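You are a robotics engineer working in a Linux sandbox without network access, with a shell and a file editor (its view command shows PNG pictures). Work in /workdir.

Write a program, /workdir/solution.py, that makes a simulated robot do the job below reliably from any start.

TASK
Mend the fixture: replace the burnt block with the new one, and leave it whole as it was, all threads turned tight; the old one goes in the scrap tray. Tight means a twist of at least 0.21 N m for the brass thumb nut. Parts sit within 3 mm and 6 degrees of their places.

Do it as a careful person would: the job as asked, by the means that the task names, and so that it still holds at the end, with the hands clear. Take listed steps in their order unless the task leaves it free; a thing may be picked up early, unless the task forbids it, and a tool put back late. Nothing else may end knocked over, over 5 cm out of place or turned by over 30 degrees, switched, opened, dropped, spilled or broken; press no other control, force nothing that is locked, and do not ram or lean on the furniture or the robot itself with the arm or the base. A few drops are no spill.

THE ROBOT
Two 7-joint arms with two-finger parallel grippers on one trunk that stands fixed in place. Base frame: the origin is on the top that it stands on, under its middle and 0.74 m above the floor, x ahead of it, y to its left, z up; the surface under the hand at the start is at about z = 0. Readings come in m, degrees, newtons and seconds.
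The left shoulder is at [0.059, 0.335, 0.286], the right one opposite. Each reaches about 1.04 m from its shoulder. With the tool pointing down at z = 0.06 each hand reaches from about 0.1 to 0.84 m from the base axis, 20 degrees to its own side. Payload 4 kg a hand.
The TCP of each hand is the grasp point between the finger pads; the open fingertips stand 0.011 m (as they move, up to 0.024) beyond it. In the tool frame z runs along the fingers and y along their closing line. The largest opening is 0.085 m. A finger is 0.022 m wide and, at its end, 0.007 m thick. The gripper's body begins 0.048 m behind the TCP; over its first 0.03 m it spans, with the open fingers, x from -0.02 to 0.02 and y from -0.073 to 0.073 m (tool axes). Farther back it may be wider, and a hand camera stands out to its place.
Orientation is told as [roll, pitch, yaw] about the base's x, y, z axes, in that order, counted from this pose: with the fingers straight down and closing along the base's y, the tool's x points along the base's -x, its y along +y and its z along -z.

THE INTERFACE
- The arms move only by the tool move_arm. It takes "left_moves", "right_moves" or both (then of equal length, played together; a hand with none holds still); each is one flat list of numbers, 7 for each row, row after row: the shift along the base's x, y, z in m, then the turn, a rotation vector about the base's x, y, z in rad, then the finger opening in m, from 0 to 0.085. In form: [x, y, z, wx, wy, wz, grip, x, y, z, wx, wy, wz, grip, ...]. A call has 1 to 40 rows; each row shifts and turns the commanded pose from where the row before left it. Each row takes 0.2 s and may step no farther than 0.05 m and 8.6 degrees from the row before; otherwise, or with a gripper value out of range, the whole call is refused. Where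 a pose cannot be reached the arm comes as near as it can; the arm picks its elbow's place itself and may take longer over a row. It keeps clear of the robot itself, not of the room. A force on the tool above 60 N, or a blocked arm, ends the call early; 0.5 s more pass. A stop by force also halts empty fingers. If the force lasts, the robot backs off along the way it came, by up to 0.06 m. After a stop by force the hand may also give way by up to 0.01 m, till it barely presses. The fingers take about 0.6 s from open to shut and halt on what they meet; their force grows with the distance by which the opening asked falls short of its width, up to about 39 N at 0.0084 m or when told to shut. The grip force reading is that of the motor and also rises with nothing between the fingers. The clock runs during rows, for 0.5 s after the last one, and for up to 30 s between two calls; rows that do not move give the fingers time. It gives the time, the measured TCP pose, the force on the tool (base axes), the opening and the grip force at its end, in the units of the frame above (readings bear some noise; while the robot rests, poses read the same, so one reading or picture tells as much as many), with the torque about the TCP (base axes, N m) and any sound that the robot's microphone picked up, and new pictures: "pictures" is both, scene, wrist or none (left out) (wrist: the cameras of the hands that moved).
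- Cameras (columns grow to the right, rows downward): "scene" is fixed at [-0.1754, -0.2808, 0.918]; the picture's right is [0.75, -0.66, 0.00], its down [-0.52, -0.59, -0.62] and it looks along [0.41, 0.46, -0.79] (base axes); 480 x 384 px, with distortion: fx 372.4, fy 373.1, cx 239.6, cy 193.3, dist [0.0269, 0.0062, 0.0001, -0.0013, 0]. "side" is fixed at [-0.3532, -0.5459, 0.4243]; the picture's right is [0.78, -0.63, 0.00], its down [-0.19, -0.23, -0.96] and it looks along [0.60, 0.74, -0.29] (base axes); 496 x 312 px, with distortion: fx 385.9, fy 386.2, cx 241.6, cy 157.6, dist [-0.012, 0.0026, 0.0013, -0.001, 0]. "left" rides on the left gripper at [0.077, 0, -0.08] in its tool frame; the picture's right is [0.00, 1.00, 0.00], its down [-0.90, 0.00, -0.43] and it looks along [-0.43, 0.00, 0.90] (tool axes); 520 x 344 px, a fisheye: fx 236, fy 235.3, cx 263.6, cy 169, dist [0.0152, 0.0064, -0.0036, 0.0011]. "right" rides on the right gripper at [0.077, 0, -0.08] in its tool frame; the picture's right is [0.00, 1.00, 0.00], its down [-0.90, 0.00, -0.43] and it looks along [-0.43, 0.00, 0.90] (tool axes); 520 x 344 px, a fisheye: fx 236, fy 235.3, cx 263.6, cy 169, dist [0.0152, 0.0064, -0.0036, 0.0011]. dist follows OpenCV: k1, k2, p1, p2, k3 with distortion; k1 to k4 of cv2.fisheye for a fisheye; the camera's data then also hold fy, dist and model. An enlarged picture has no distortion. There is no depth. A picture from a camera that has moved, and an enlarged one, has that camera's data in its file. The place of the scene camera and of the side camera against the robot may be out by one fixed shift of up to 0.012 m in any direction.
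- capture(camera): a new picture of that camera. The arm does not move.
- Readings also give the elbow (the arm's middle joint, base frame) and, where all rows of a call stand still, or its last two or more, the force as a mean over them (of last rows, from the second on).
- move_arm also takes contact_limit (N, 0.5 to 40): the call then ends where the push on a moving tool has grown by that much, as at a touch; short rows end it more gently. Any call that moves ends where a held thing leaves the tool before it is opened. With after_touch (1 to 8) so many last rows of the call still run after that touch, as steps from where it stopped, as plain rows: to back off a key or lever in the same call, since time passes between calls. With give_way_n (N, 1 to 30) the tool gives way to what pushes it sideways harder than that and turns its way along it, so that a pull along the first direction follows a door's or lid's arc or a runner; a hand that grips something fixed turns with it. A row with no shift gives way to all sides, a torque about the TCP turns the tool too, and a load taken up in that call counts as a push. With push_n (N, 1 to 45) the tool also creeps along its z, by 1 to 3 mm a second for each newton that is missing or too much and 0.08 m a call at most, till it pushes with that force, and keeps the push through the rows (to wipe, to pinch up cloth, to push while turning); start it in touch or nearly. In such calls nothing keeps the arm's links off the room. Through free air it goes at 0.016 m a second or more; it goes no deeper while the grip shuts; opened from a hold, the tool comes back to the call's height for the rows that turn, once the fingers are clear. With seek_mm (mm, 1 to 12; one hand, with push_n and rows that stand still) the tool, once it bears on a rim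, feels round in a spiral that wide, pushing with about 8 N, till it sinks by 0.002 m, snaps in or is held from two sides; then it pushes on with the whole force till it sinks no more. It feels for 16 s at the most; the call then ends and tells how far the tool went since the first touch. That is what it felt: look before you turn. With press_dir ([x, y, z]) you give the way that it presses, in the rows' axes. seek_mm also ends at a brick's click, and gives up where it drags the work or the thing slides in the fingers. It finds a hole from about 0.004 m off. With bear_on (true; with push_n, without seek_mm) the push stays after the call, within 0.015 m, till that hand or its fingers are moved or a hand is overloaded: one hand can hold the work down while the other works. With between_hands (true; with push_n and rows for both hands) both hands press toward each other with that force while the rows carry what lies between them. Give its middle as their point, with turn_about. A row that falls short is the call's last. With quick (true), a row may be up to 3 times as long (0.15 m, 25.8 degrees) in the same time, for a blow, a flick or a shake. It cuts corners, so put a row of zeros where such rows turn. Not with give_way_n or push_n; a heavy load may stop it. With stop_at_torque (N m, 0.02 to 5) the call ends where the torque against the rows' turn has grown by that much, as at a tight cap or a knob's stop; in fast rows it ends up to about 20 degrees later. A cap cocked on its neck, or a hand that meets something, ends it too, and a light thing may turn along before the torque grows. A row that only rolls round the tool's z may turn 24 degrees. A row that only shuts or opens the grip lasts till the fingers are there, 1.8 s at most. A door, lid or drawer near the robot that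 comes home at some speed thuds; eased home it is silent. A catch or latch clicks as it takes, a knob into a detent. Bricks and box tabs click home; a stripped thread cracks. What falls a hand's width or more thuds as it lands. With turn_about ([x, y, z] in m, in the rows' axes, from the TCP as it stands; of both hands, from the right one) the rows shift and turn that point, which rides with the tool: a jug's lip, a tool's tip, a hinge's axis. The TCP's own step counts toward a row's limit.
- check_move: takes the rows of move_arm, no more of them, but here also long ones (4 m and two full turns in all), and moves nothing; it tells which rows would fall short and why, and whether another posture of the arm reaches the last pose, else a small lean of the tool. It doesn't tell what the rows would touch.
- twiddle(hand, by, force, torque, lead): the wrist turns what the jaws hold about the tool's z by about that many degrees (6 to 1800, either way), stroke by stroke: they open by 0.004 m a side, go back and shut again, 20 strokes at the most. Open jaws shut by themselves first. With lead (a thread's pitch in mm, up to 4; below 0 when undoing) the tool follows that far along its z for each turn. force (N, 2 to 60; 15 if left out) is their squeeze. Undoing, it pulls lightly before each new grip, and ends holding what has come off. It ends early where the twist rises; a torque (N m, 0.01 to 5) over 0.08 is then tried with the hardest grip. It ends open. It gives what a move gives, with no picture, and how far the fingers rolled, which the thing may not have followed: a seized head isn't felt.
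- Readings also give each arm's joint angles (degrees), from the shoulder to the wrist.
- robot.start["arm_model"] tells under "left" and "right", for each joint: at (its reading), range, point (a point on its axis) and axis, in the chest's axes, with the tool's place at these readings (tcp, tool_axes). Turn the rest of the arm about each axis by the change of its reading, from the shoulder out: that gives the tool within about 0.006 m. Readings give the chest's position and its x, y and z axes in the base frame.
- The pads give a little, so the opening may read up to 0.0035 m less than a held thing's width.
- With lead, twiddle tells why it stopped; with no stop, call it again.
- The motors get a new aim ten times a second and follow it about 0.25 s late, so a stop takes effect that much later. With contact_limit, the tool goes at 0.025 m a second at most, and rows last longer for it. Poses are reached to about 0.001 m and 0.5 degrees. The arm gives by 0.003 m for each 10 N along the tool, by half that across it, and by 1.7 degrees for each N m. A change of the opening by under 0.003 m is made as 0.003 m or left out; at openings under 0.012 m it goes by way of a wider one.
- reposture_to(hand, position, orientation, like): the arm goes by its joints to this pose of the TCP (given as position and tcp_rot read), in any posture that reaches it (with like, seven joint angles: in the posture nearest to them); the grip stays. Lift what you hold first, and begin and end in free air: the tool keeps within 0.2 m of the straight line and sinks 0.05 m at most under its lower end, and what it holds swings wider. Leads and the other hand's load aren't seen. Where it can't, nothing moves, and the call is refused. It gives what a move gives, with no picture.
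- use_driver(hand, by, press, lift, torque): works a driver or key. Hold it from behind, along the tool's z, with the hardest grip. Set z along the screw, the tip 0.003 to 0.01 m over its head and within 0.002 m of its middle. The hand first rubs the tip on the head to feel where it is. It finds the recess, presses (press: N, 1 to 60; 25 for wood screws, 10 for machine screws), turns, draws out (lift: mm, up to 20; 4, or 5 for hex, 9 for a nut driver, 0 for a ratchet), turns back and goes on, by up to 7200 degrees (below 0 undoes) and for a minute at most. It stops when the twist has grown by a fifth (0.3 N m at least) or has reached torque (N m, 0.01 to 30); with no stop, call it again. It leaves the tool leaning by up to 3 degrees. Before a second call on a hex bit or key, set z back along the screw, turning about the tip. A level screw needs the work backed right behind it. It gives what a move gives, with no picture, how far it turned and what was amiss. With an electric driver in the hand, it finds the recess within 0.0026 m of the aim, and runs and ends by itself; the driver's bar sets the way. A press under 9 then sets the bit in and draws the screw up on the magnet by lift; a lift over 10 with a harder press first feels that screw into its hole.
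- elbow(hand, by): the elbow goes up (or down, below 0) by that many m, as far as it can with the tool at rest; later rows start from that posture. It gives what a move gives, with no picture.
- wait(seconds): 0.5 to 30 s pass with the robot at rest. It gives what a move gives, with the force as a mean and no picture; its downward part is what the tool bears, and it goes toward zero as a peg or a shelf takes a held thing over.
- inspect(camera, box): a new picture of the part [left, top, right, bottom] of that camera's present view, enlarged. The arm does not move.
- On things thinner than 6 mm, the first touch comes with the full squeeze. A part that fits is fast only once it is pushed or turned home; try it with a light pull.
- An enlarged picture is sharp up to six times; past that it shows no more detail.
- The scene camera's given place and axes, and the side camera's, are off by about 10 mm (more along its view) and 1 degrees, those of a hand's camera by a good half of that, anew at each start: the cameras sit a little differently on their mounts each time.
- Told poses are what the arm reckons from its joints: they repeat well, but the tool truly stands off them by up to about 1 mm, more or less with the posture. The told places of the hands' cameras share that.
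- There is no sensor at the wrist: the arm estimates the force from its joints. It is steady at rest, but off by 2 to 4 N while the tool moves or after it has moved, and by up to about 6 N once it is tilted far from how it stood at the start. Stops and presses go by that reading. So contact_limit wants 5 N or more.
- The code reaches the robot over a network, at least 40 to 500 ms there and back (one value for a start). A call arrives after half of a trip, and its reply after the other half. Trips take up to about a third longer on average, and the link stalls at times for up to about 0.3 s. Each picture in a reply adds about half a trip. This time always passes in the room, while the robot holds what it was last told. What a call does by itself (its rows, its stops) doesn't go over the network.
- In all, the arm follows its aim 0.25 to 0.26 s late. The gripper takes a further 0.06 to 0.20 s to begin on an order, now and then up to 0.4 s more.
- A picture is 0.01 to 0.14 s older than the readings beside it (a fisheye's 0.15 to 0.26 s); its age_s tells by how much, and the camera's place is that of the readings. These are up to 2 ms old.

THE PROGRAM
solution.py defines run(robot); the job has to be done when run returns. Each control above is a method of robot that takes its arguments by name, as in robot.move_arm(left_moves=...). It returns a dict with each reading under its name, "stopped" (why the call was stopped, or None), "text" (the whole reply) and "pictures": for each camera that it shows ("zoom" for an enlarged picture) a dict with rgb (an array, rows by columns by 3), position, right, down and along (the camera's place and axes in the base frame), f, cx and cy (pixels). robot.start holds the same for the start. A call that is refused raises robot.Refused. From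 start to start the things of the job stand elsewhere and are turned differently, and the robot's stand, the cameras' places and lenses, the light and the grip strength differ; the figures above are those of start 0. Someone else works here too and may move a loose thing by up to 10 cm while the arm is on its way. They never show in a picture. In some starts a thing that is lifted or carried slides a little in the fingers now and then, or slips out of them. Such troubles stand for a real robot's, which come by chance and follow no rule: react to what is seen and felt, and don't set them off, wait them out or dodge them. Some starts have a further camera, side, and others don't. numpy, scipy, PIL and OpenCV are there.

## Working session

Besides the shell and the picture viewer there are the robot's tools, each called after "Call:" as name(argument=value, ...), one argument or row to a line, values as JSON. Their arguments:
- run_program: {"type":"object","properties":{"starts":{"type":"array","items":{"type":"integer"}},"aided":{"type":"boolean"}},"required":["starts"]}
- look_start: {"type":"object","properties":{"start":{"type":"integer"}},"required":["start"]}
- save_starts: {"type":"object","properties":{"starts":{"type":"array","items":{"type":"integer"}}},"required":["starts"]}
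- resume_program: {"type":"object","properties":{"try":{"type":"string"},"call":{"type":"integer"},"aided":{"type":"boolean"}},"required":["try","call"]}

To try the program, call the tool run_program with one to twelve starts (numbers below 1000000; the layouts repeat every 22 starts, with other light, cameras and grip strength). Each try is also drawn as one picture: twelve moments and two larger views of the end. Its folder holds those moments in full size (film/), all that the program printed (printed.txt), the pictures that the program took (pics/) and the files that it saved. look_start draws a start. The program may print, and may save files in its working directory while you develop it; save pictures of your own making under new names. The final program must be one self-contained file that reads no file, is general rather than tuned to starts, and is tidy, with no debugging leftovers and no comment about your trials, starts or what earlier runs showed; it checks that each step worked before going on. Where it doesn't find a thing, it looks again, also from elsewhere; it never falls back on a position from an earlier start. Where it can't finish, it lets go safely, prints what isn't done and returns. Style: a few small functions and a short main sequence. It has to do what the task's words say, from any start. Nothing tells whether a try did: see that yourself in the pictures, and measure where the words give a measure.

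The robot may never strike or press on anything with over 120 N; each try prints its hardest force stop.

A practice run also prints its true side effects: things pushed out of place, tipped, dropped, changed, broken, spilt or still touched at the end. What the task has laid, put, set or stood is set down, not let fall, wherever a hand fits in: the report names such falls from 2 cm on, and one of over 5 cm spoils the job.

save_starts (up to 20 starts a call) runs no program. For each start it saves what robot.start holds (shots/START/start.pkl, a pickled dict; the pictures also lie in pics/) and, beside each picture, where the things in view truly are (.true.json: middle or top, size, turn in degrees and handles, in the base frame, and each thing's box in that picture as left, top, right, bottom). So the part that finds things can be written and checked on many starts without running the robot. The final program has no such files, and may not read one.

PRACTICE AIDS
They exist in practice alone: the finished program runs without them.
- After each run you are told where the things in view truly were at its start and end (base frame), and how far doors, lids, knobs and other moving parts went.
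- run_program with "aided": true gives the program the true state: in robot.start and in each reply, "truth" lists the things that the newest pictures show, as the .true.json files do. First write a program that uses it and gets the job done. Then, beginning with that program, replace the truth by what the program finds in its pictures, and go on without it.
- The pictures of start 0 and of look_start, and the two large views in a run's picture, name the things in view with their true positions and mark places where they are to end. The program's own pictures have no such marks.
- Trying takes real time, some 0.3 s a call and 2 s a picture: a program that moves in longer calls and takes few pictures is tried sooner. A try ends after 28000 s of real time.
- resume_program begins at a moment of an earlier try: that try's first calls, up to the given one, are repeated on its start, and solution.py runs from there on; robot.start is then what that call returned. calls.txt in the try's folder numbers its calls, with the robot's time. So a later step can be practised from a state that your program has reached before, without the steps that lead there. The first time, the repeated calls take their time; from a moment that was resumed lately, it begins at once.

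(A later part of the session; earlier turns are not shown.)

```bash
cd /workdir; cat dev/p0.py dev/p1.py
```

```text
"""Mends the fixture: takes it apart, swaps the burnt block for the new one and builds it up again."""
from contextlib import suppress

import cv2
import numpy as np
from numpy.linalg import inv, norm
from scipy import ndimage, optimize
from scipy.spatial.transform import Rotation

# A pose is [x, y, z, roll, pitch, yaw] in m and rad, a frame is its 4 x 4 matrix. In the hand's frame the
# fingers point along -z and close along y, and the camera stands out toward -x.
OPEN, SLACK, HOVER, LEAD, THREAD, TIGHT, POSTS = 0.085, 0.014, 0.09, 0.00125, 0.007, 0.3, (-0.075, 0.075)
FEET = np.array([[0.06, 0.33], [0.06, -0.33]])
RANDOM = np.random.default_rng(0)


class Trouble(Exception):
    """A step did not work."""


def wrap(angle):
    return (angle + np.pi) % (2 * np.pi) - np.pi


def frame(pose):
    rows = np.reshape(pose, (-1, 6))
    matrix = np.tile(np.eye(4), (len(rows), 1, 1))
    matrix[:, :3, :3], matrix[:, :3, 3] = Rotation.from_euler('xyz', rows[:, 3:]).as_matrix(), rows[:, :3]
    return matrix.reshape(*np.shape(pose)[:-1], 4, 4)


def shift(x=0.0, y=0.0, z=0.0, roll=0.0, pitch=0.0, yaw=0.0):
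    return frame(np.stack(np.broadcast_arrays(x, y, z, roll, pitch, yaw), -1))


def pose_of(matrix):
    return np.r_[matrix[:3, 3], Rotation.from_matrix(matrix[:3, :3]).as_euler('xyz')]


def placed(matrix, points):
    return points @ np.swapaxes(matrix[..., :3, :3], -1, -2) + matrix[..., None, :3, 3]


def apart(one, other):
    return norm(one[..., :3, 3] - other[..., :3, 3], axis=-1)


def lean(matrix):
    return np.arccos(matrix[..., 2, 2].clip(-1, 1))


def raised(pose, by):
    return pose + [0, 0, by, 0, 0, 0]


def moved(matrix, values, free):
    """The frame shifted along and turned about the base's axes; `free` tells which entries of a pose the values are."""
    change = np.zeros(6)
    change[list(free)] = values
    return shift(*matrix[:3, 3]) @ frame(change) @ shift(*-matrix[:3, 3]) @ matrix


def best(found):
    return max(found, key=lambda one: one[0])


def grid(*values):
    return np.stack(np.meshgrid(*values, indexing='ij'), -1).reshape(-1, len(values))


def circle(radius, z, count):
    angles = np.arange(count) * 2 * np.pi / count
    return np.c_[radius * np.cos(angles), radius * np.sin(angles), np.full(count, z)]


def finger_reach(gap):
    """How far the fingertips stand beyond the TCP at this opening."""
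    return np.sqrt(0.0572 ** 2 - (gap / 2 - 0.0052) ** 2) - 0.0324


def hand_points(width, slack=SLACK):
    """Points on the fingers as they close by that slack to that width, the body, the camera and the wrist."""
    half, tip = min(width + slack, OPEN) / 2, -finger_reach(width)
    fingers = [grid([-0.011, 0, 0.011], [-half - out, half + out], [z]) for out, z in ((0, tip), (0.007, tip), (0.016, 0), (0.028, 0.02))]
    body = grid(np.linspace(-0.024, 0.024, 5), np.linspace(-0.075, 0.075, 13), [0.044])
    camera = grid(np.linspace(-0.103, -0.05, 5), np.linspace(-0.024, 0.024, 5), [0.066])
    return np.vstack([*fingers, body, camera, *(circle(min(0.03 + 0.15 * z, 0.06), z, 16) for z in np.arange(0.075, 0.37, 0.04))])


def eased(hands):
    """Frames of the hand for laying a part down: steep ones lean less, and the part tips the rest of the way."""
    steep = abs(hands[..., 2, 0]) > 0.6
    return shift(z=0.003 * steep) @ hands @ shift(pitch=0.26 * steep * np.sign(hands[..., 2, 0]))


def slanted_up(hand):
    """A change of pose that rises by 1 m and keeps between the fingers what is there."""
    return np.r_[[0, 0, 1] - hand[2, 1] * hand[:3, 1], 0, 0, 0] / (1 - hand[2, 1] ** 2)


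class Arm:
    """One arm: its readings, a rough model of its reach, its moves and its camera."""

    def __init__(self, robot, side):
        self.robot, self.side, self.sense = robot, side, 1 if side == 'right' else -1
        model = robot.start['arm_model'][side]
        points = np.array(model['point'] + [model['tcp']]) + robot.start['chest position']
        self.shoulder = np.r_[points[0, :2], points[1, 2]]
        self.links = norm(points[[3, 5, 7]] - points[[1, 3, 5]], axis=1)
        self.read(robot.start, new_aim=True)
        self.gap, self.mount, self.calibrated, self.bench_colour = OPEN, np.eye(4), False, np.ones(3)
        self.wide = View(robot.start['pictures'][side], self)
        self.lens, self.home = inv(self.frame) @ self.wide.told, self.facing(0, 0.19, 0.45)

    def read(self, reply, new_aim=False):
        """Takes in a reply; False if the call was stopped or fell short."""
        get = lambda name: np.array(reply[f'{self.side}_{name}'])
        self.reply, self.joints, self.opening = reply, np.radians(get('joint angles')), float(get('opening'))
        self.frame = frame(np.r_[get('position'), np.radians(get('tcp_rot'))])
        self.pose = self.pose_for(self.frame, self.sense * self.joints[6])
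        stopped = reply['stopped'] or 'out of reach' in reply['text']
        if new_aim or stopped:
            self.aim = self.pose
        return not stopped

    def bearing(self, hand):
        wrist = hand[..., :3, 3] + self.links[2] * hand[..., :3, 2] - self.shoulder
        return np.arctan2(wrist[..., 1], wrist[..., 0])

    def pose_for(self, hand, wrist=None):
        """The pose of this frame, its yaw counted as the last joint has to turn for it."""
        pose = pose_of(hand)
        middle = self.bearing(hand) - np.pi + (self.sense * self.posture(hand)[0][6] if wrist is None else wrist)
        return np.r_[pose[:5], middle + wrap(pose[5] - middle)]

    def posture(self, hands):
        """Joint angles with the elbow up for frames of the hand, and how far they stay from their ends."""
        upper, fore, hand = self.links
        wrist = hands[..., :3, 3] + hand * hands[..., :3, 2] - self.shoulder
        span, bearing = norm(wrist, axis=-1), self.bearing(hands)
        elbow = np.arccos(np.clip((span ** 2 - 0.025 ** 2 - upper ** 2 - fore ** 2) / (2 * upper * fore), -1, 1))
        lean = np.arccos(wrist[..., 2] / span) - np.arctan2(fore * np.sin(elbow), upper + fore * np.cos(elbow))
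        rest = np.swapaxes(shift(pitch=lean + elbow, yaw=bearing)[..., :3, :3], -1, -2) @ hands[..., :3, :3] * [1, -1, -1]
        twist, bend = np.arctan2(rest[..., 1, 2], rest[..., 0, 2]), np.arccos(np.clip(rest[..., 2, 2], -1, 1))
        roll = np.arctan2(rest[..., 2, 1], -rest[..., 2, 0])
        joints = np.stack([self.sense * bearing, lean, 0 * lean, elbow, -self.sense * twist, bend, -self.sense * roll], -1)
        outward = hands[..., :2, 3] - self.shoulder[:2]
        upright = np.arctan2(hands[..., 1, 0], hands[..., 0, 0]) + np.pi - np.arctan2(outward[..., 1], outward[..., 0])
        roll = np.maximum(abs(roll), abs(wrap(upright + roll) - roll))  # The last joint has to allow for straightening the hand.
        mast = 2 * (1.74 - joints[..., 0]) + 20 * (0.3 - self.sense * wrist[..., 1]).clip(0)
        margins = [2 * (2.53 - elbow), elbow - 0.5, 2.04 - bend, bend - 0.08, 1.6 - abs(twist), 2.95 - roll, mast]
        return joints, np.min(margins, axis=0)

    def rows(self, path, step, turn):
        poses = [self.aim]
        for goal in path:
            count = max(norm((goal - poses[-1])[:3]) / step, np.abs(goal - poses[-1])[3:].sum() / turn)
            poses += list(np.linspace(poses[-1], goal, int(count) + 2)[1:])
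        poses = np.array(poses)
        turns = Rotation.from_euler('xyz', poses[:, 3:])
        return np.c_[np.diff(poses[:, :3].round(4), axis=0), (turns[1:] * turns[:-1].inv()).as_rotvec(),
                     np.full(len(poses) - 1, self.gap)].ravel().tolist()

    def move(self, *path, gap=None, step=0.04, turn=0.145, **options):
        """Moves through the poses; False if it was stopped or fell short."""
        self.gap = self.gap if gap is None else gap
        rows, self.aim = self.rows(path, step, turn), path[-1]
        return all(self.read(self.robot.move_arm(**{self.side + '_moves': rows[i:i + 280]}, **options)) for i in range(0, len(rows), 280))

    def settle(self, pose):
        """Moves there and corrects what the arm stands off."""
        for _ in range(3):
            if not self.move(pose, pose):
                return False
            if np.abs((self.pose - pose) * [1, 1, 0.5, 0.05, 0.05, 0.07]).max() < 0.0004:
                break
            self.aim = pose + 0.6 * (self.pose - pose)
        return True

    def grip(self, gap):
        self.gap = gap
        self.read(self.robot.move_arm(**{self.side + '_moves': [0.0] * 6 + [gap]}))

    def release(self):
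        """Opens the fingers a little and draws them up."""
        self.grip(max(self.gap, min(self.opening + SLACK, OPEN)))
        clear = self.aim + 0.03 * slanted_up(self.frame)
        self.move(clear, *[raised(clear, HOVER - 0.03)] * 2)

    def holds(self, part):
        return abs(self.opening + 0.001 - part.span(inv(part.local))) < 0.004

    def reposture(self, pose, like=None):
        like = np.degrees(self.posture(frame(pose))[0] if like is None else like)
        self.read(self.robot.reposture_to(hand=self.side, position=pose[:3].tolist(), orientation=np.degrees(wrap(pose[3:])).tolist(),
                                          like=like.tolist()), new_aim=True)

    def tuck(self):
        """Where the elbow has swung aside, brings it back up, in steps so small that the hand stays in its place."""
        pose, goal = self.aim, self.posture(frame(self.aim))[0]
        if goal[0] > 1.35 and goal[1] > 0.3:
            goal[::2] += [-0.2, -0.3, 0.15, 0.1]  # Reaching across, it stays ahead of the mast.
        swing = abs(self.joints[2] - goal[2])
        with suppress(self.robot.Refused):
            for like in np.linspace(self.joints, goal, (swing > 0.27) * int(swing / 0.42 + 2))[1:]:
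                self.reposture(pose, like)

    def facing(self, bearing, radius, z, pitch=0.0):
        """A pose beside the arm's own foot, the camera outward."""
        return self.pose_for(shift(*self.shoulder[:2], z, yaw=bearing) @ shift(radius, pitch=pitch, yaw=np.pi))

    def draw_in(self):
        """Brings the hand back from the furniture and up over the arm's own foot."""
        home = self.home
        near = np.r_[min(self.pose[0], home[0]), self.pose[1], max(self.pose[2], 0.38), self.pose[3:]]
        near[5] = 0.75 * near[5] + 0.25 * (self.bearing(frame(near)) - np.pi)
        self.move(near, np.r_[home[0], (near[1:] + home[1:]) / 2], home, gap=0.02)
        self.reposture(home)

    def park(self):
        self.reposture(self.facing(0, 0.25, 0.67, 0.55))

    def door(self, toward):
        """The pose by which the arm passes between its home and the work."""
        bearing = self.bearing(toward)
        return self.facing(np.sign(bearing) * np.clip(abs(bearing), 0.8, 1.2), 0.22, 0.28)

    def look(self, points=None):
        """A new picture, enlarged around these points if there are any."""
        if points is None:
            return View(self.robot.capture(camera=self.side)['pictures'][self.side], self)
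        pixels, size = self.wide.project(points, self.frame @ self.lens @ self.mount), self.wide.rgb.shape[1::-1]
        half = np.minimum(np.ptp(pixels, axis=0).max() / 2 + 22, min(size) / 2)
        middle = ((pixels.min(0) + pixels.max(0)) / 2).clip(half, size - half)
        reply = self.robot.inspect(camera=self.side, box=np.r_[middle - half, middle + half].astype(int).tolist())
        return View(reply['pictures']['zoom'], self)
```

```bash
cd /workdir; cat dev/p2.py dev/p3.py
```

```text
class Part:
    """A box or a cylinder. Its frame rests `foot` above the bench, or as one of `tipped` (height, roll, pitch) tells.
    The fingers close along the y of that frame, or of one of `grips` in it, and reach `depth` beyond its origin.
    The part goes `entry` deep onto the fixture, into its `seat`."""

    def __init__(self, name, colour, size, foot, tipped=(), grips=(), seat=None, depth=0.0, entry=0.0, boss=0.0):
        self.name, self.colour, self.round, self.seat, self.entry = name, colour, size[0] == size[1], seat, entry
        self.on, self.local, self.lost, self.width, half = None, shift(x=9), 0, size[1], np.array(size) / 2
        rim = circle(half[0], 0, 32) if self.round else grid([-half[0], half[0]], [-half[1], half[1]], [0])
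        self.corners = np.vstack([rim + [0, 0, half[2]], rim - [0, 0, half[2]], circle(boss, -foot, 32 * (boss > 0))])
        self.solid = grid(*(np.linspace(-h, h, int(h / 0.006) + 2) for h in half[:2]), [-foot, half[2]])
        self.lies = [shift(z=z, roll=np.radians(roll), pitch=np.radians(pitch)) for z, roll, pitch in [(foot, 0, 0), *tipped]]
        # The turns that leave it looking the same, the frames of the hand that take it, and what each of those costs.
        self.turns = shift(yaw=np.arange(0, 6.28, np.pi / 8 if self.round else np.pi))
        if name == 'spacer':
            self.turns = np.vstack([self.turns, self.turns @ shift(pitch=np.pi)])
        grip, shallow, aside, pitch, yaw = grid(range(len(grips) + 1), np.arange(0, min(depth + 0.004, 0.011), 0.002), [0, 1, -1],
                                                np.arange(24) * np.pi / 12, [0, np.pi]).T
        holds = np.array([np.eye(4), *grips])[grip.astype(int)] @ shift(pitch=pitch) @ shift(yaw=yaw)
        holds = holds @ shift(aside * max(0.006, half[0] / 2.5), z=finger_reach(self.span(holds)) - depth + shallow)
        clear = (placed(inv(holds), self.corners)[..., 2].max(1) < 0.055) & (abs(aside * np.sin(pitch)) * half[0] < 0.025)
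        self.holds, self.hold_costs = holds[clear], (40 * shallow + 0.35 * abs(aside) + (grip > 0))[clear]
        self.plain_holds = holds[clear & (shallow == 0) & (aside == 0)]

    def span(self, holds):
        """The part's width between the fingers."""
        return np.ptp(placed(inv(holds), self.corners)[..., 1], axis=-1).round(4)

    @property
    def frame(self):
        return self.local if self.on is None else self.on.frame @ self.local

    def note(self, at, on=None):
        """Notes where the part is, and on what it rides."""
        self.on, self.local, self.lost = on, at if on is None else inv(on.frame) @ at, 0

    def points(self):
        return placed(self.frame, self.corners)

    def stands(self):
        """Whether it stands upright on the bench, as far as is known."""
        return self.on is None and not self.lost and lean(self.frame @ self.turns).min() < 0.1

    def fit(self, views, at, free=(0, 1, 5), reach=0.008):
        """The share of the outline that is seen with the nearby frame that suits the pictures best, and that frame."""
        def residue(values):
            return np.concatenate([edge[3] * view.misfit(edge, moved(at, values, free)) for view, edge in edges] + [0.003 * values])

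        for far in (reach, reach / 2, 0.002, 0.001):
            edges = [(view, view.edges(self, at, far)) for view in views]
            values = optimize.least_squares(residue, np.zeros(len(free)), loss='cauchy', f_scale=far / 4, x_scale=0.01, gtol=1e-14, max_nfev=12).x
            at = moved(at, values, free)
        return np.mean([edge[3] * (abs(view.misfit(edge, at)) < 0.0007) for view, edge in edges]), at

    def refit(self, views, at, free=(0, 1, 5), tries=12):
        """The same, tried again from scattered frames as long as much of the outline stays unseen."""
        found = first = self.fit(views, at, free)
        for _ in range(tries):
            if found[0] < 0.75:
                jump = RANDOM.normal(0, [0.012, 0.012, 0.008, 0.3, 0.3, 0.15])[list(free)]
                found = best([found, self.fit(views, moved(found[1], jump, free), free)])
        return found if found[0] > first[0] + 0.08 else first


class View:
    """A picture of a hand camera, its colours counted against the bench's."""

    def __init__(self, picture, arm):
        self.picture, self.told = picture, np.eye(4)
        self.told[:3] = np.array([picture[key] for key in ('right', 'down', 'along', 'position')]).T
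        self.camera = self.told @ arm.mount
        self.rgb = cv2.GaussianBlur(picture['rgb'].astype(np.float32), (0, 0), 0.8)
        tint = np.log((self.rgb + 6) / (arm.bench_colour + 6)).astype(np.float32)
        light, red, yellow = tint.mean(2), tint[..., 0] - tint[..., 1], (tint[..., 0] + tint[..., 1]) / 2 - tint[..., 2]
        chroma = np.hypot(red, yellow)
        plain = light[(chroma < 0.1) & (abs(light) < 0.45)]
        light -= np.median(plain) if plain.size > 0.1 * light.size else 0
        grey, warm = 2 - chroma / 0.18, tint[..., 0] - tint[..., 2]
        patch = np.ones((int(0.06 * picture['f'] / max(self.camera[2, 3], 0.1)) | 1,) * 2)
        dark = np.minimum(-light, cv2.morphologyEx(light, cv2.MORPH_BLACKHAT, patch))  # A wide shadow is not dark.
        self.classes = dict(
            orange=np.minimum(red - 0.25 * yellow, yellow) / 0.3,
            yellow=(np.minimum(yellow, yellow - 1.3 * red) - 0.05) / 0.35,
            blue=(-yellow - 0.1) / 0.35,
            black=np.minimum((dark - 0.25) / 0.4, grey + 0.7),
            brown=np.minimum(np.minimum(warm / 0.12, (0.65 - warm) / 0.15), (-light - 0.05) / 0.2),
            silver=np.minimum((light - 0.04) / 0.2, grey),
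            bench=np.minimum(np.minimum(0.5 - light, light + 0.75) / 0.15, 2.2 - chroma / 0.1))

    def project(self, points, camera=None):
        local, picture = placed(inv(self.camera if camera is None else camera), points), self.picture
        scale = 1 / np.maximum(local[:, 2], 1e-3)
        if picture.get('model') == 'fisheye':
            off = np.hypot(local[:, 0], local[:, 1]) + 1e-9
            angle = np.arctan2(off, local[:, 2]).clip(0, 1.5)
            scale = angle * np.polyval([*picture['dist'][::-1], 1], angle ** 2) / off
        return local[:, :2] * scale[:, None] * [picture['f'], picture.get('fy', picture['f'])] + [picture['cx'], picture['cy']]

    def sample(self, image, pixels):
        return cv2.remap(image, pixels.astype(np.float32), None, cv2.INTER_LINEAR, borderValue=(np.nan,) * 3)

    def commonest(self, points):
        """The colour that most of these points have."""
        colours = self.sample(self.rgb, self.project(points)[None])[0]
        tints = np.log(colours + 6) - 0.85 * np.log(colours + 6).mean(1, keepdims=True)
        alike = norm(tints[:, None] - tints, axis=2) < 0.03
        return np.median(colours[alike[alike.sum(1).argmax()]], axis=0)

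    def edges(self, part, at, reach):
        """Points of the part's outline, their outward normals, the edges found along these and how clear those are."""
        pixels = self.project(placed(at, part.corners))
        hull = cv2.convexHull(pixels.astype(np.float32), returnPoints=False).ravel()
        hull = np.r_[hull, hull[0]]
        sides = np.diff(pixels[hull], axis=0)
        ends = np.r_[0, np.cumsum(norm(sides, axis=1) * (np.diff(hull // 64) == 0))]  # A boss is an outline of its own.
        along = (np.arange(120) + 0.5) / 120 * ends[-1]
        points = np.c_[tuple(np.interp(along, ends, part.corners[hull, i]) for i in range(3))]
        normals = (sides[:, ::-1] * [1, -1] / norm(sides, axis=1, keepdims=True))[np.searchsorted(ends, along) - 1]
        per_metre = self.picture['f'] / placed(inv(self.camera) @ at, points)[:, 2].clip(0.05)
        steps = np.arange(-int(reach * per_metre.mean()) - 5, int(reach * per_metre.mean()) + 6)
        lines = self.project(placed(at, points))[:, None] + normals[:, None] * steps[:, None]
        profile = self.sample(self.classes[part.colour], lines)
        drop = ndimage.correlate1d(profile.clip(0, 1), [1, 1, 1, 0, 0, 0, -1, -1, -1], axis=1) / 3
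        outside = ndimage.correlate1d(profile.clip(0, 1), [0, 0, 0, 0, 0, 0, 1, 1, 1], axis=1) / 3
        strength = norm(np.gradient(self.sample(self.rgb, lines), axis=1), axis=2)
        score = np.nan_to_num(drop.clip(0, 0.6) * (1.1 - outside) * np.sqrt(strength) * -np.gradient(profile.clip(-0.3), axis=1))
        row, best = np.arange(len(points)), (score * (1 - 0.3 * (steps / steps[-1]) ** 2))[:, 4:-4].argmax(1) + 4
        before, peak, after = (score[row, best + i] for i in (-1, 0, 1))
        between = np.clip((before - after) / np.minimum(2 * (before - 2 * peak + after), -1e-6), -1, 1)
        clear = np.nan_to_num(np.minimum(drop[row, best] / 0.5, strength[row, best] / 5)).clip(0, 1)
        return points, normals / per_metre[:, None], lines[row, best] + normals * between[:, None], clear

    def misfit(self, edges, at, camera=None):
        points, normals, found, clear = edges
        return ((self.project(placed(at, points), camera) - found) * normals).sum(1)


class Bench:
    """A map of the bench top: where it is bare, and how high things stand on it."""
    CELL, CORNER, SHAPE = 0.0025, np.array([-0.25, -0.9]), (300, 760)

    def __init__(self):
        self.places = (self.CORNER + grid(*map(np.arange, self.SHAPE)) * self.CELL).reshape(*self.SHAPE, 2)
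        self.bare, self.parts, self.kept, (x, y) = np.zeros(self.SHAPE, bool), [], [], self.places.transpose(2, 0, 1)
        # Nothing passes over the arms' feet or the mast, and the hand is wary of coming near them.
        self.tall = np.any([self.distance(foot - [back, 0]) < 0.049 for foot in FEET for back in (0, 0.03)], 0) | ((x < 0.031) & (abs(y) < 0.031))
        # The arms' shoulders and the furniture on the wall overhang the bench.
        self.ceiling = np.select([np.minimum(*map(self.distance, FEET)) < 0.062, x > 0.38], [0.23, 0.28], 9)
        self.fixed = np.select([self.tall | (x < 0.065) & (abs(y) < 0.025), self.distance([0, 0]) < 0.055], [0.12, 0.07])

    def distance(self, place):
        return norm(self.places - place, axis=-1)

    def cells(self, points):
        index = ((points[..., :2] - self.CORNER) / self.CELL).round().astype(int).clip(0, np.array(self.SHAPE) - 1)
        return index[..., 0], index[..., 1]

    def from_above(self, view, image, z):
        pixels = view.project(np.c_[self.places.reshape(-1, 2), np.broadcast_to(z, self.SHAPE).ravel()])
        return np.nan_to_num(view.sample(image, pixels.reshape(*self.SHAPE, 2)))

    def widened(self, image, margin):
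        return cv2.dilate(np.float32(image), cv2.getStructuringElement(cv2.MORPH_ELLIPSE, (2 * round(margin / self.CELL) + 1,) * 2))

    def cover(self, points, margin=0.0):
        """The cells under these points' convex hull."""
        cover = np.zeros(self.SHAPE, np.uint8)
        cv2.fillConvexPoly(cover, cv2.convexHull(np.int32(np.c_[self.cells(points)[::-1]])), 1)
        return self.widened(cover, margin) > 0

    def note_bare(self, view):
        """Adds the wide, smooth stretches of the bench's colour in this picture."""
        light = np.log(cv2.GaussianBlur(view.rgb.mean(2), (0, 0), 0.8) + 6)
        smooth = self.from_above(view, np.float32((view.classes['bench'] > 0.5) & (np.hypot(*np.gradient(light)) < 0.035)), 0) > 0.5
        rays = self.places - view.camera[:2, 3]
        for foot in FEET - view.camera[:2, 3]:
            smooth &= norm(rays * (rays @ foot / (rays ** 2).sum(-1)).clip(0, 1)[..., None] - foot, axis=-1) > 0.05
        labels, count = ndimage.label(ndimage.binary_opening(smooth, iterations=2))
        each = np.arange(count + 1)
        bright = ndimage.mean(self.from_above(view, view.classes['silver'].clip(0, 1), 0), labels, each)
        self.bare |= ((np.bincount(labels.ravel()) * self.CELL ** 2 > 0.015) & (bright < 0.6) & (each > 0))[labels]

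    def note_strangers(self, eyes):
        """Takes all else that isn't bare, or hidden by a part, for a thing that stands the higher the wider it is."""
        known = np.zeros(self.SHAPE, bool)
        for points in (part.points() for part in self.parts):
            eye = min(eyes, key=lambda eye: norm(eye - points[0]))
            known |= self.cover(np.vstack([points, eye + (points - eye) * eye[2] / (eye[2] - points[:, 2:])]), 0.03)
        height = 0.02 + 3 * ndimage.distance_transform_edt(~self.bare) * self.CELL
        behind_stand = abs(self.places[..., 0] + 0.06) < 0.06
        self.fixed = np.maximum(self.fixed, np.select([self.bare | known, behind_stand], [0, height.clip(0, 0.05)], height))

    def tops(self, parts):
        """How high these parts stand, cell by cell."""
        tops = np.zeros(self.SHAPE)
        for part in parts:
            cover = self.cover(part.points()) * part.points()[:, 2].max()
            if 'tray' in part.name:
                cover[ndimage.binary_erosion(cover, iterations=2)] = 0.004
            tops = np.maximum(tops, cover)
        return tops

    def update(self, without=None, margin=0.01):
        """Maps how high all but this part and the held ones stand, with a margin and with a wider one."""
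        lying = [part for part in self.parts if part is not without and not isinstance(part.on, Arm)]
        tops = np.maximum(self.fixed, self.tops(lying))
        self.heights = np.maximum(self.widened(tops * ~self.tall, margin), self.tall)
        self.wary = np.maximum(self.widened(tops, 0.01), self.widened(self.tall, 0.038))

    def room(self, points, headroom=0.0):
        """How far these points, as a group, stand above what lies under them; -1 if they meet an overhang."""
        cells, z = self.cells(points), points[..., 2]
        return np.where(z + headroom > self.ceiling[cells], -1, z - self.heights[cells]).min(-1)

    def near(self, points):
        """The share of these points that come near something."""
        return (points[..., 2] < self.wary[self.cells(points)]).mean(-1)

    def spots(self, part, lie):
        """Frames on bare bench where the part lies that way, well away from all else and from where it is, the nearest first."""
        taken = [other.points() for other in self.parts if other is not part] + [points for width, points in self.kept if width != part.width]
        taken = np.any([self.cover(points, 0.015) for points in taken], 0)
        room = ndimage.distance_transform_edt(self.bare & ~taken & (self.fixed == 0) & (self.places[..., 0] > -0.07)) * self.CELL
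        places = self.places[::7, ::7][((room > part.width / 2 + 0.012) & (self.places[..., 0] < 0.32))[::7, ::7]]
        spots = shift(*places.T[..., None], yaw=np.arange(0, 6.28, np.pi / (8 if part.round else 12))).reshape(-1, 4, 4) @ lie
        spots = spots[(room[self.cells(placed(spots, part.solid))].min(-1) > 0.012) & (apart(spots, part.frame) > 0.015)]
        return spots[np.argsort(apart(spots, part.frame))]

    def search(self, views, part, lie, where=True):
        """The score and frame with which the part and its riders stand out best in these cells."""
        mean = lambda image, kernel: cv2.filter2D(np.float32(image), -1, np.float32(kernel / kernel.sum()))
        shown = lambda colour, z: np.mean([self.from_above(view, view.classes[colour].clip(0, 1), z) for view in views], 0)
        group = [(part, np.eye(4))] + [(rider, rider.local) for rider in self.parts if rider.on is part and rider.colour in ('blue', 'yellow')]
        others = [other for other in self.parts if part not in (other, other.on) and not other.lost]
        allowed = where & (self.fixed < 0.07) & (self.places[..., 0] < 0.39)
        for other in others:
            allowed &= ~(self.cover(other.points(), 0.005) & (other.colour in (part.colour, 'brown')))
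        floor, found = self.tops(others) * (part.seat is not None), []
        colours = [shown(one.colour, floor + lie[2, 3] + at[2, 3]) * allowed for one, at in group]
        bare = np.maximum(shown('bench', 0), floor > 0)
        for turned in shift(yaw=np.arange(0, 0.1 if part.round and abs(lie[2, 2]) > 0.9 else np.pi, 0.1)) @ lie:
            shapes = [self.cover(placed(turned @ at, one.corners) + [*self.places[64, 64], 0])[:129, :129] for one, at in group]
            bands = [self.widened(shape, 0.03) - self.widened(shape, 0.012) for shape in shapes]
            score = np.mean([mean(colour, shape) - mean(colour, band) for colour, shape, band in zip(colours, shapes, bands)], 0)
            score *= np.sqrt(mean(bare, bands[0]).clip(0.1))
            found.append((score.max(), shift(*self.places.reshape(-1, 2)[score.argmax()], floor.flat[score.argmax()]) @ turned))
        return best(found)
```

```bash
cd /workdir; cat dev/p4.py
```

```text
class Job:
    """The things of the job and the steps that handle them."""

    def __init__(self, robot):
        self.robot, self.bench, self.arm, self.main, self.shunned, self.decoys = robot, Bench(), None, None, [], []
        self.arms = [Arm(robot, side) for side in ('left', 'right')]
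        self.tray = Part('scrap tray', 'orange', (0.16, 0.12, 0.03), 0.015)
        self.base = Part('fixture base', 'orange', (0.216, 0.116, 0), 0.052)
        self.new, self.burnt = (Part(name, colour, (0.072, 0.04, 0.024), 0.012, [(0.02, 90, 0), (0.036, 0, 90), (0.018, 0, 180)], [shift(yaw=np.pi / 2)],
                                     shift(z=0.012), 0.003, 0.008) for name, colour in (('new block', 'yellow'), ('burnt block', 'brown')))
        self.plate = Part('nest plate', 'blue', (0.18, 0.052, 0.008), 0.004, [], [], shift(z=0.029), 0.0025, 0.064)
        self.bar = Part('press bar', 'silver', (0.1795, 0.0355, 0), 0.026, [(0.02, 49, 0), (0.02, -49, 0)], [], shift(z=0.073), 0.019, 0.026)
        self.spacers = [Part('spacer', 'black', (0.02, 0.02, 0.03), 0.015, [(0.01, 0, 90)], [shift(roll=np.pi / 2)],
                             shift(x, z=0.048), 0.009, 0.056) for x in POSTS]
        self.nuts = [Part('thumb nut', 'yellow', (0.028, 0.028, 0.0106), 0.0107, [(0.013, 0, -90), (0.013, 0, 90), (0.0053, 0, 180)],
                          [shift(z=-0.0027, roll=np.pi / 2)], shift(x, z=0.0907), 0.008, 0.009, boss=0.0072) for x in POSTS]
        posts = [Part('post', None, (0.008, 0.008, 0), 0, seat=shift(x, z=0.089)) for x in POSTS]
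        guides = [Part('guide', 'black', (0.02, 0.052, 0), 0, seat=shift(x, z=0.012)) for x in (-0.032, 0.032)]
        self.riders = [self.burnt, self.plate, self.bar, *self.spacers, *self.nuts, *posts, *guides]
        for part in self.riders:
            part.on, part.local = self.base, shift(z=-THREAD * (part in self.nuts)) @ part.seat

    # Finding things

    def survey(self):
        """Maps the bench from above, finds the things and chooses the arm for the fixture."""
        views, bench = [], self.bench
        for arm in self.arms:
            arm.draw_in()
            view = arm.look()
            arm.bench_colour = view.commonest(grid(np.linspace(-0.03, 0.3, 20), np.linspace(-0.35, 0.35, 50) - 0.25 * arm.sense, [0]))
            views.append(View(view.picture, arm))
            bench.note_bare(views[-1])
        for arm in self.arms:
            arm.park()
        for part, riders in ((self.tray, []), (self.base, self.riders), (self.new, [])):
            bench.parts += [part, *riders]
            score, at = best(bench.search([view], part, part.lies[0]) for view in views)
            part.note(shift(*at[:2, 3], yaw=pose_of(at)[5]) @ part.lies[0])
        bench.note_strangers([view.camera[:3, 3] for view in views])
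        ease = lambda arm, *parts: min(0.2, *(arm.posture(part.frame @ part.turns @ part.holds[0])[1].max() for part in parts))
        self.main = max(self.arms, key=lambda arm: 10 * ease(arm, self.burnt, *self.spacers) + (ease(arm, self.new) > 0) / 2
                        + min(len(self.spots(self.plate, self.plate.lies[0], [arm])) / 80, 1))

    def calibrate(self, thing, arm):
        """Looks at a thing from several sides to learn how the camera sits on the hand."""
        self.regain(thing)
        views, values, end = [], np.zeros(9), 0.7 * thing.corners[:, 0].max()
        for x, z, wrist in ((0, 0.19, 0), (0, 0.19, 2.1), (-end, 0.16, 1), (end, 0.16, -1), (0, 0.19, -2.1)):
            self.travel(arm, self.upright(arm, shift(z=z) @ thing.frame @ shift(x), wrist, 0.01), OPEN)
            views.append(arm.look(thing.points()))
            thing.note(thing.fit(views[-1:], thing.frame, reach=0.02)[1], thing.on)
        start, details = thing.frame, [thing] + [part for part in (self.bar, *self.nuts) if part.on is thing]
        edges = [(view, np.eye(4), view.edges(thing, thing.refit([view], start, (0, 1, 2, 5))[1], 0.001)) for view in views]
        for reach in (0.003, 0.0015, 0):
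            def residue(values):
                at, mount = moved(start, values[6:], (0, 1, 5)), frame(values[:6])
                return np.concatenate([edge[3] * view.misfit(edge, at @ seat, view.told @ mount) for view, seat, edge in edges] + [0.01 * values])

            values = optimize.least_squares(residue, values, loss='cauchy', f_scale=0.0003, x_scale=0.01, gtol=1e-14).x
            arm.mount = frame(values[:6])
            thing.note(moved(start, values[6:], (0, 1, 5)), thing.on)
            views = [View(view.picture, arm) for view in views]
            edges = [(view, inv(thing.frame) @ part.frame, view.edges(part, part.frame, reach)) for view in views for part in details]
        arm.calibrated = np.median([thing.fit([view], thing.frame)[0] for view in views]) > 0.5 and (abs(values[:6]) < 0.02 + 0.03 * (np.arange(6) > 2)).all()
        if not arm.calibrated:
            arm.mount, thing.lost = np.eye(4), 1
            raise Trouble(f'the {thing.name} is not where it was')
        return True

    def locate(self, part, enough=0.55, tries=12):
        """Looks whether a thing is still in its place, and notes that place more exactly."""
        part = self.base if part.on is self.base else part
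        seen, at = part.refit([self.arm.look(part.points())], part.frame, tries=tries)
        if seen < enough:
            part.lost = 1
            raise Trouble(f'the {part.name} is not where it was')
        if seen > 0.5:
            part.note(at, part.on)

    def support(self, part, at):
        """The base if the part is seated in that frame, the tray if it lies in there, else None."""
        if part in (self.tray, self.base):
            return None
        x, y, z = (inv(self.base.frame @ part.seat) @ at)[:3, 3]
        if np.hypot(x, y) < 0.003 and -0.003 - THREAD * (part in self.nuts) < z < 0.003 and lean(at @ part.turns).min() < 0.1:
            return self.base
        return self.tray if (abs(placed(inv(self.tray.frame) @ at, part.corners)) < [0.082, 0.062, 0.07]).all() else None

    def look_round(self, at, points=None):
        """Pictures of that place from three sides."""
        views, arm = [], self.arm or self.main
        for wrist in np.array([-2, 0, 2]) * np.sign(-arm.joints[6] or 1) + RANDOM.uniform(-0.4, 0.4):
            self.travel(arm, self.upright(arm, shift(*at[:2, 3], 0.2), wrist, 0.03 if points is not None else 0.08), OPEN)
            views.append(arm.look(points))
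        return views

    def find(self, part):
        """Looks for a lost thing, first widely, then closely, and notes how it lies. Each new try looks from elsewhere."""
        bench, tries = self.bench, part.lost - 1
        part.lost += 1
        views = self.look_round(shift(*RANDOM.uniform(-0.05, 0.05, 2) * min(tries, 3)) @ part.frame)
        where = np.all([bench.distance(part.frame[:2, 3]) < 0.2 + 0.1 * tries, *(bench.distance(decoy) > 0.025 for decoy in self.decoys)], 0)
        lies, seats = part.lies[:1], []
        if part.seat is not None and self.arm.calibrated:
            lies, seats = part.lies, [self.base.frame @ part.seat]
        at = best(bench.search(views, part, lie, where) for lie in lies)[1]
        at = best([(0.5, at), *(part.fit(views, seat, (0, 1, 2, 5)) for seat in seats)])[1]
        views, where = self.look_round(at, placed(at, part.corners * 1.3)), bench.distance(at[:2, 3]) < 0.03 + norm(part.corners[0])
        found = [part.refit(views, bench.search(views, part, lie, where)[1], tries=6) for lie in lies]
        found += [part.fit(views, seat, (0, 1, 2, 5)) for seat in seats]
        seen, level = best([(found[0][0] + 0.05, found[0][1]), *found])
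        leaning = best(part.refit(views, start, range(6), 30 // len(found)) for _, start in found) if seats and seen < 0.75 else (0, None)
        seen, frame_found = best([(seen, level), (leaning[0] - 0.12, leaning[1])])
        sure = seen > max(0.6 - 0.08 * tries, 0.3)
        self.decoys = [] if sure else [*self.decoys[-1:], at[:2, 3]]
        if not sure:
            raise Trouble(f'the {part.name} is not to be seen')
        part.note(frame_found, self.support(part, frame_found))

    def regain(self, *things):
        for thing in things:
            if thing and thing.lost:
                self.find(thing)

    # Planning and moving

    def cost(self, arm, hands, widths, tilt=0.8, spare=0.0):
        """How awkward these frames of the hand are for grips that wide; infinite where it would touch something or fall short."""
        ease = np.minimum(arm.posture(hands)[1], arm.posture(shift(z=HOVER) @ hands)[1])
        failed = sum((apart(hands, other) < 0.03) & (abs(hands - other).max((-1, -2)) < 0.2) for other in self.shunned)
        cost = np.where((ease > spare) & (lean(hands) < tilt), (0.35 - ease).clip(0) * (1 + 4 * lean(hands)) + 0.3 * failed, np.inf)
        for width in np.unique(widths):
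            these = (cost < np.inf) & (widths == width)
            points = placed(hands[these], hand_points(width))
            cost[these] += np.where(self.bench.room(points, 0.15) > 0, 2 * self.bench.near(points) ** 0.5, np.inf)
        return cost

    def upright(self, arm, at, wrist, leeway=0.0):
        """A pose there, or with some leeway nearby, with the fingers down and the last joint near that angle."""
        self.bench.update(margin=0.005)
        around = np.vstack([[0, 0, 0], *(circle(times * leeway, 0, 8) for times in (1, 2, 4, 8))])
        hands = shift(*(at[:3, 3] + around).T[..., None], yaw=np.arange(0, 6.28, 0.1)).reshape(-1, 4, 4)
        cost = self.cost(arm, hands, 0.036).clip(0, 99) + abs(arm.posture(hands)[0][:, 6] - wrist)
        return arm.pose_for(hands[np.argmin(cost + 15 * apart(hands @ shift(-leeway / 2), at))])

    def served(self, spots, part, arms):
        """Some of the spots where all these arms take the part easily: from above or, if it is tipped, aslant so as to right it."""
        self.bench.update(part)
        for arm in arms * (len(spots) > 0):
            holds, tipped, slope = part.plain_holds, lean(spots[0]), (spots[0] @ part.plain_holds)[:, 2]
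            if tipped > 0.1:
                holds = holds[(lean(holds) < tipped - 0.45) & (slope[:, 2] > 0.7) & ((slope[:, 0] < -0.6) | (abs(slope[:, 0] - 0.5) < 0.1))]
            else:
                holds = holds[(lean(holds) < 0.1) & (part.span(holds) == part.width)]
            cost = self.cost(arm, shift(z=0.003 * tipped) @ spots[:, None] @ holds, part.span(holds), spare=0.1 + 0.06 * tipped)
            spots = spots[(cost < 0.6).any(1)]
            if not len(spots):
                break
        return spots[np.isin(np.arange(len(spots)) + 1, np.geomspace(1, len(spots) + 1, 4000).astype(int))]

    def spots(self, part, lie, arms):
        return self.served(self.bench.spots(part, lie), part, arms)

    def keep_room(self):
        """Keeps spots free for the long parts, and one where a block can go from one hand to the other."""
        for part, arms in ((self.plate, [self.main]), (self.bar, [self.main]), (self.new, self.arms)):
            self.bench.kept += [(part.width, placed(spot, part.corners)) for spot in self.spots(part, part.lies[0], arms)[:1]]

    def plan(self, part, goals, on=None):
        """The arm, hold and goal that move the part with the least tilt and travel; None if there are none."""
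        self.bench.update(part, 0.0025)
        held, fixture, found = part.on in self.arms, self.base in (on, part.on), [(-np.inf, None)]
        turns, holds = (part.turns[:1], inv(part.local)[None]) if held else (part.turns, part.holds)
        widths, tilt, slant = part.span(holds), 0.6 if fixture else 0.8, np.arccos((goals[:, 2, :3] @ holds[:, :3, 2].T).clip(-1, 1))
        for arm in [part.on] if held else [self.main] if fixture else self.arms:
            starts = part.frame @ turns[:, None] @ holds
            wrist = arm.posture(starts)[0][..., 6]
            first = 0 * wrist if held else self.cost(arm, starts, widths, tilt) + lean(starts) + part.hold_costs + 0.01 * abs(wrist - arm.joints[6])
            rough = first.min(0) + slant + apart(goals, part.frame)[:, None] + 0.6 * (arm is not self.arm)
            rough[(slant > tilt + 0.3 * (on is None)) | (fixture & (widths != part.width))] = np.inf
            order = np.argsort(rough, axis=None)[:np.isfinite(rough).sum()]
            for batch in range(0, len(order), 12000):
                goal, hold = np.unravel_index(order[batch:batch + 12000], rough.shape)
                ends, turn = eased(goals[goal] @ holds[hold]), first.argmin(0)[hold]
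                total = rough[goal, hold] + self.cost(arm, shift(z=0.002 * (on is None)) @ ends, widths[hold], tilt) + 0.04 * abs(arm.posture(ends)[0][:, 6] - wrist[turn, hold])
                i = total.argmin()
                if total[i] < np.inf:
                    found.append((-total[i], (arm, turns[turn[i]] @ holds[hold[i]], goals[goal[i]] @ inv(turns[turn[i]]))))
                    break
        return best(found)[1]

    def travel(self, arm, goal, gap=None):
        """Takes the hand to the goal, or as far above it as is clear, by the lowest and shortest of some arcs."""
        if arm is not self.arm:
            self.retire()
            arm.reposture(arm.home)
            arm.reposture(arm.door(frame(goal)))
            self.arm = arm
        arm.gap, share, bench = min(gap or arm.gap, OPEN), np.linspace(0, 1, 70)[:, None], self.bench
        bench.update()
        load = [placed(part.local, part.solid) for part in bench.parts if part.on is arm]
        points = np.vstack([hand_points(arm.gap, 0) * [0.94, 0.94, 1], *load])
        bows = grid([0, 0.04, -0.05, 0.09, 0.15, 0.22], [0, 0.07, -0.07], [0, 0.06, 0.12, 0.2], [0], [0], [0])
        paths = []
        for turned, tilted in ((share, 1), ((2 * share - 0.5).clip(0, 1), (abs(4 * share - 2) - 1).clip(0))):  # It may straighten to turn.
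            ways = arm.aim + share * (goal - arm.aim) + np.sin(np.pi * share) ** 0.7 * bows[:, None]
            bearing = np.unwrap(np.arctan2(*(ways[..., :2] - arm.shoulder[:2]).T[::-1]).T)[..., None]
            ways[..., 3:] = arm.aim[3:] + turned * (goal - arm.aim)[3:]
            ways[..., 3:5] *= tilted
            ways[..., 5:] += bearing - bearing[:, :1] - turned * (bearing[:, -1:] - bearing[:, :1])
            paths += list(ways)
        paths = np.array(paths)
        for _ in range(2):
            lift, (joints, ease) = (0.018 - bench.room(placed(frame(paths), points))).clip(0), arm.posture(frame(paths))
            blocked = (lift > 0.3) | (ease < -0.25)
            z = paths[..., 2] + lift * ~blocked
            paths[..., 2] = np.minimum(np.maximum.accumulate(z, 1), np.maximum.accumulate(z[:, ::-1], 1)[:, ::-1])
        barred = (blocked & ~np.logical_and.accumulate(blocked, 1)).any(1) | blocked[:, -1]  # A way may begin in a bad place.
        barred |= abs(np.diff(joints[..., 6])).max(1) > 3
        lengths = norm(np.diff(paths[..., :3], axis=1), axis=2).sum(1)
        near = 5 * bench.near(placed(frame(paths), points)) + len(load) * 0.3 * bench.widened(bench.fixed > 0, 0.05)[bench.cells(paths)]
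        way = np.argmin(lengths + 2 * z.max(1) + (0.3 - ease.min(1)).clip(0) + (near + 30 * (blocked | (ease < 0))).mean(1) + 99 * barred)
        if barred[way]:
            raise Trouble('there is no clear way')
        count = int(max(lengths[way] / 0.028, abs(np.diff(paths[way, :, 3:], axis=0)).sum() / 0.135)) + 1
        path = paths[way, np.linspace(0, len(share) - 1, count + 1).round().astype(int)]
        path[:, 2] = ndimage.maximum_filter1d(path[:, 2], 3)
        for leg in np.array_split(path, len(path) // 14 + 1):
            if not arm.move(*leg, leg[-1]):
                raise Trouble('the arm was stopped on its way')
            arm.tuck()

    def retire(self):
        if self.arm:
            self.travel(self.arm, self.arm.door(self.arm.frame))
            self.arm.reposture(self.arm.home)
            self.arm.park()
        self.arm = None

    # Handling things

    def lower(self, arm, pose):
        if not (arm.move(pose, contact_limit=12) and arm.settle(pose)):
            raise Trouble('the fingers met something')

    def pick(self, arm, part, hold):
        """Takes the part in that hold and lifts it clear of its place."""
        hand, width = part.frame @ hold, part.span(hold)
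        above = part.points()[:, 2].max() + 0.012 - placed(hand, hand_points(width))[:, 2].min()
        self.travel(arm, raised(arm.pose_for(hand) + above * slanted_up(hand), max(HOVER - above, 0)), width + SLACK)
        self.locate(part)
        if apart(part.frame @ hold, hand) > 0.008:
            raise Trouble(f'the {part.name} has been moved')
        arm.settle(arm.pose_for(part.frame @ hold) + above * slanted_up(hand))
        if part.on is not self.base:
            self.locate(part, 0.3)
        pose = arm.pose_for(part.frame @ hold)
        self.lower(arm, pose)
        arm.grip(width - 0.009)
        self.bench.update(part)
        lift = 0.012 - min(self.bench.room(placed(part.frame, part.solid)), 0)
        before, part.on, part.local = (part.on, part.local), arm, inv(hold)
        if not arm.holds(part):
            raise Trouble(f'the fingers missed the {part.name}')
        if not arm.move(raised(pose, lift), contact_limit=18):
            if arm.holds(part):
                arm.move(pose, contact_limit=12)
                part.on, part.local, part.lost = *before, 1
            raise Trouble(f'the {part.name} did not come away')

    def sink(self, arm, part, down, entry):
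        """Lowers the held part till it rests, feeling for the way in where it catches; True if it got down."""
        for _ in range(3):
            if not arm.holds(part) or arm.move(down, down, contact_limit=10, step=0.003):
                break
            if not entry or not arm.holds(part) or arm.pose[2] < down[2] + 0.003:
                break
            arm.read(self.robot.move_arm(**{arm.side + '_moves': [0.0] * 6 + [arm.gap]}, push_n=8, seek_mm=4, press_dir=[0, 0, -1]), new_aim=True)
            down[:2] = arm.pose[:2]
        return arm.holds(part) and arm.pose[2] < down[2] + 0.014

    def put(self, arm, part, goal, on):
        """Sets the held part down in the goal frame: on the base, in the tray or on the bench, and looks if it rests so."""
        entry, seat = part.entry * (on is self.base), inv(on.frame) @ goal if on else goal
        self.travel(arm, raised(arm.pose_for(eased(goal @ inv(part.local))), entry + (0.06 if on is self.tray else 0.02)))
        if on and part not in (self.plate, self.bar):  # These two hide the base.
            self.locate(on, 0.35)
        seen, at = part.fit([arm.look(part.points())], part.frame, [2])
        if seen > 0.55 and at[2, 3] < part.frame[2, 3] - 0.002:
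            part.note(at, arm)
        goal = on.frame @ seat if on else goal
        down = arm.pose_for(eased(goal @ inv(part.local)))
        arm.settle(raised(down, entry + 0.012))
        if not self.sink(arm, part, down, entry):
            self.base.lost = int(entry > 0)
            raise Trouble(f'the {part.name} did not go down')
        high = arm.pose[2] > down[2] + 0.0035
        part.note(goal, on)
        arm.release()
        seen, at = part.refit([arm.look(part.points())], goal)
        if seen < 0.45 or (self.support(part, at) is not on if on else high):
            part.lost = 1
            raise Trouble(f'the {part.name} does not rest where it was put')
        part.note(goal if entry else at, on)
        if entry:
            self.locate(on, 0.35)

    def bring(self, part, goals=None, on=None):
        """Brings the part into one of the goal frames on a thing, or else to a free spot. Where that takes
        unscrewing, a new grip or a turn over first, it does only that and returns nothing true."""
        held = part.on in self.arms
        if not held:
            self.regain(self.base, on, part)
        if on and part.on is on:
            return True
        if part in self.nuts and part.on is self.base:
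            return self.undo(part)
        plan, takers = on and not held and self.plan(part, on.frame @ goals, on), self.arms if on is self.tray else [self.main]
        detours = (self.plan(part, self.spots(part, lie, arms)) for lie in part.lies for arms in (takers, []))
        arm, hold, goal = plan or next(filter(None, detours), [None] * 3)
        if not arm:
            part.lost = int(not held)
            raise Trouble(f'there is no way to move the {part.name}')
        if not arm.calibrated:
            return not self.calibrate(part, arm)
        if not held:
            self.shunned.append(part.frame @ hold)
            self.pick(arm, part, hold)
        self.shunned[-1:] = [eased(goal @ hold)]
        self.put(arm, part, goal, on if plan else None)
        self.shunned.pop()
        return bool(plan) if on else part.stands()

    def stage(self, part):
        """Leaves the new block where the main arm takes it easily, or brings it to such a place."""
        return (part.stands() and len(self.served(part.frame[None], part, [self.main]))) or self.bring(part)

    def recover(self, part):
        """Gets the hand clear after a step that went wrong."""
        arm = self.arm
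        if part.on is arm and not arm.holds(part):
            part.on, part.local, part.lost = None, shift(*arm.pose[:2]) @ part.lies[0], 1
        if part.on is not arm:
            arm.grip(max(arm.gap, min(arm.opening + SLACK, OPEN)))
        up = np.r_[arm.aim[:2], max(arm.aim[2], min(arm.aim[2] + 0.07, 0.2)), arm.aim[3:]]
        away = up[:2] - FEET[norm(FEET - up[:2], axis=1).argmin()]
        arm.move(up, up) or arm.move(up + np.r_[0.2 * away, 0, 0, 0, 0])
        arm.tuck()

    def insist(self, step, part, *where):
        """Repeats a step, getting clear after each mishap, till it is done."""
        self.shunned, reason = [], f'the {part.name} could not be moved'
        for _ in range(16):
            try:
                if step(part, *where):
                    return
            except (Trouble, self.robot.Refused) as trouble:
                reason = trouble
                self.recover(part)
        raise Trouble(reason)

    # Threads

    def sweep(self, nut):
        """The hand's poses at both ends of the longest clear stroke round a nut, the undoing way."""
        middle = self.upright(self.main, nut.frame @ nut.holds[0], 0)
        poses = middle + np.linspace(-2.4, 2.4, 49)[:, None] * [0, 0, 0, 0, 0, 1]
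        poses[:, 5] -= self.main.sense * self.main.posture(frame(middle))[0][6]
        runs = ndimage.label(self.cost(self.main, frame(poses), nut.width) < np.inf)[0]
        return poses[runs == np.bincount(runs, runs > 0).argmax()][[0, -1]]

    def strokes(self, nut, sense, most):
        """Turns a nut off (sense 1) or on (-1) by strokes of the wrist; tells the turns after each, still gripping."""
        arm = self.main
        self.travel(arm, raised(self.sweep(nut).mean(0), HOVER), nut.width + SLACK)
        self.locate(nut)
        first, last = self.sweep(nut)[::sense]
        stroke, left = (last - first)[5] / 2 / np.pi, (nut.seat - nut.local)[2, 3]
        rise = lambda turns: np.clip(turns * LEAD, left - THREAD, left)
        arm.settle(raised((first + last) / 2, 0.025))
        self.lower(arm, (first + last) / 2)
        for done in np.arange(0, sense * most, stroke):
            arm.move(raised(first, rise(done)), gap=nut.width + 0.012)
            arm.grip(nut.width - 0.006)
            if not arm.holds(nut):
                nut.lost = 1
                raise Trouble('the fingers missed a thumb nut')
            arm.move(raised(last, rise(done + stroke)))
            yield abs(done + stroke)
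            arm.grip(nut.width + 0.012)
        arm.move(raised((first + last) / 2, rise(done + stroke)))

    def undo(self, nut):
        """Unscrews a nut till it comes away in the hand."""
        arm, top, left = self.main, (self.base.frame @ nut.seat @ nut.holds[0])[2, 3], (nut.seat - nut.local)[2, 3]
        for turns in self.strokes(nut, 1, 10):
            if turns > 0.9 + left / LEAD and (arm.move(raised(arm.aim, 0.02), contact_limit=10) or arm.pose[2] > top + 0.008):
                nut.on, nut.local = arm, inv(nut.holds[0])
                return
        raise Trouble('a thumb nut does not come off')

    def twist(self, nut, torque):
        """Turns the nut on by a third of a turn; True if the twist rose to that torque."""
        arm, start = self.main, self.main.aim
        reply = self.robot.twiddle(hand=arm.side, by=120, lead=LEAD * 1000, torque=torque)
        arm.read(reply, new_aim=True)
        lowest = (self.base.frame @ nut.seat @ nut.holds[0])[2, 3] - THREAD
        arm.move(np.r_[start[:2], max(arm.pose[2], lowest), start[3:]], gap=nut.width + 0.012)
        return 'rose to the torque' in (reply['stopped'] or '')

    def tighten(self, nut):
        """Screws a nut on till the twist is well over the tight one, and looks whether it is down on the bar."""
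        if not self.bring(nut, nut.seat @ nut.turns, self.base):
            return False
        for _ in self.strokes(nut, -1, 4.2):
            pass
        tight = any(self.twist(nut, TIGHT) for _ in range(14))
        for torque in [TIGHT, TIGHT, 2 * TIGHT] * tight:
            self.twist(nut, torque)
        arm, nut.local = self.main, shift(z=-THREAD) @ nut.seat
        arm.release()
        seen, at = nut.fit([arm.look(nut.points())], nut.frame, (0, 1))
        if not tight or seen < 0.45 or apart(at, nut.frame) > 0.0025:
            nut.lost = 1
            raise Trouble('a thumb nut is not tight')
        return True

    def let_go(self):
        """Sets down whatever a hand still holds and takes the hands away."""
        arm = self.arm
        if any(part.on is arm for part in self.bench.parts if arm):
            arm.move(np.r_[arm.aim[:2], 0.01, arm.aim[3:]], contact_limit=8)
            arm.release()


def tray_places(part):
    """Frames for the part on the tray's floor, well inside its walls."""
    inside = grid([0, -0.015, 0.015, -0.03, 0.03], [0, -0.015, 0.015], np.arange(0, 6.2, np.pi / 6))
    goals = shift(inside[:, 0], inside[:, 1], -0.011, yaw=inside[:, 2]) @ part.lies[0]
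    return goals[(np.abs(placed(goals, part.corners)[..., :2]) < [0.06, 0.04]).all((1, 2))]


def run(robot):
    job = Job(robot)
    stack = [job.plate, *job.spacers, job.bar]
    try:
        job.survey()
        job.insist(job.calibrate, job.base, job.main)
        job.keep_room()
        job.insist(job.stage, job.new)
        for part in [*job.nuts, *stack[::-1]]:
            job.insist(job.bring, part)
        job.insist(job.bring, job.burnt, tray_places(job.burnt), job.tray)
        for part in [job.new, *stack, *job.nuts]:
            job.insist(job.bring, part, part.seat @ part.turns, job.base)
        for nut in job.nuts:
            job.insist(job.tighten, nut)
        job.retire()
    except (Trouble, robot.Refused) as trouble:
        job.let_go()
        print('The fixture is not mended:', trouble)
```

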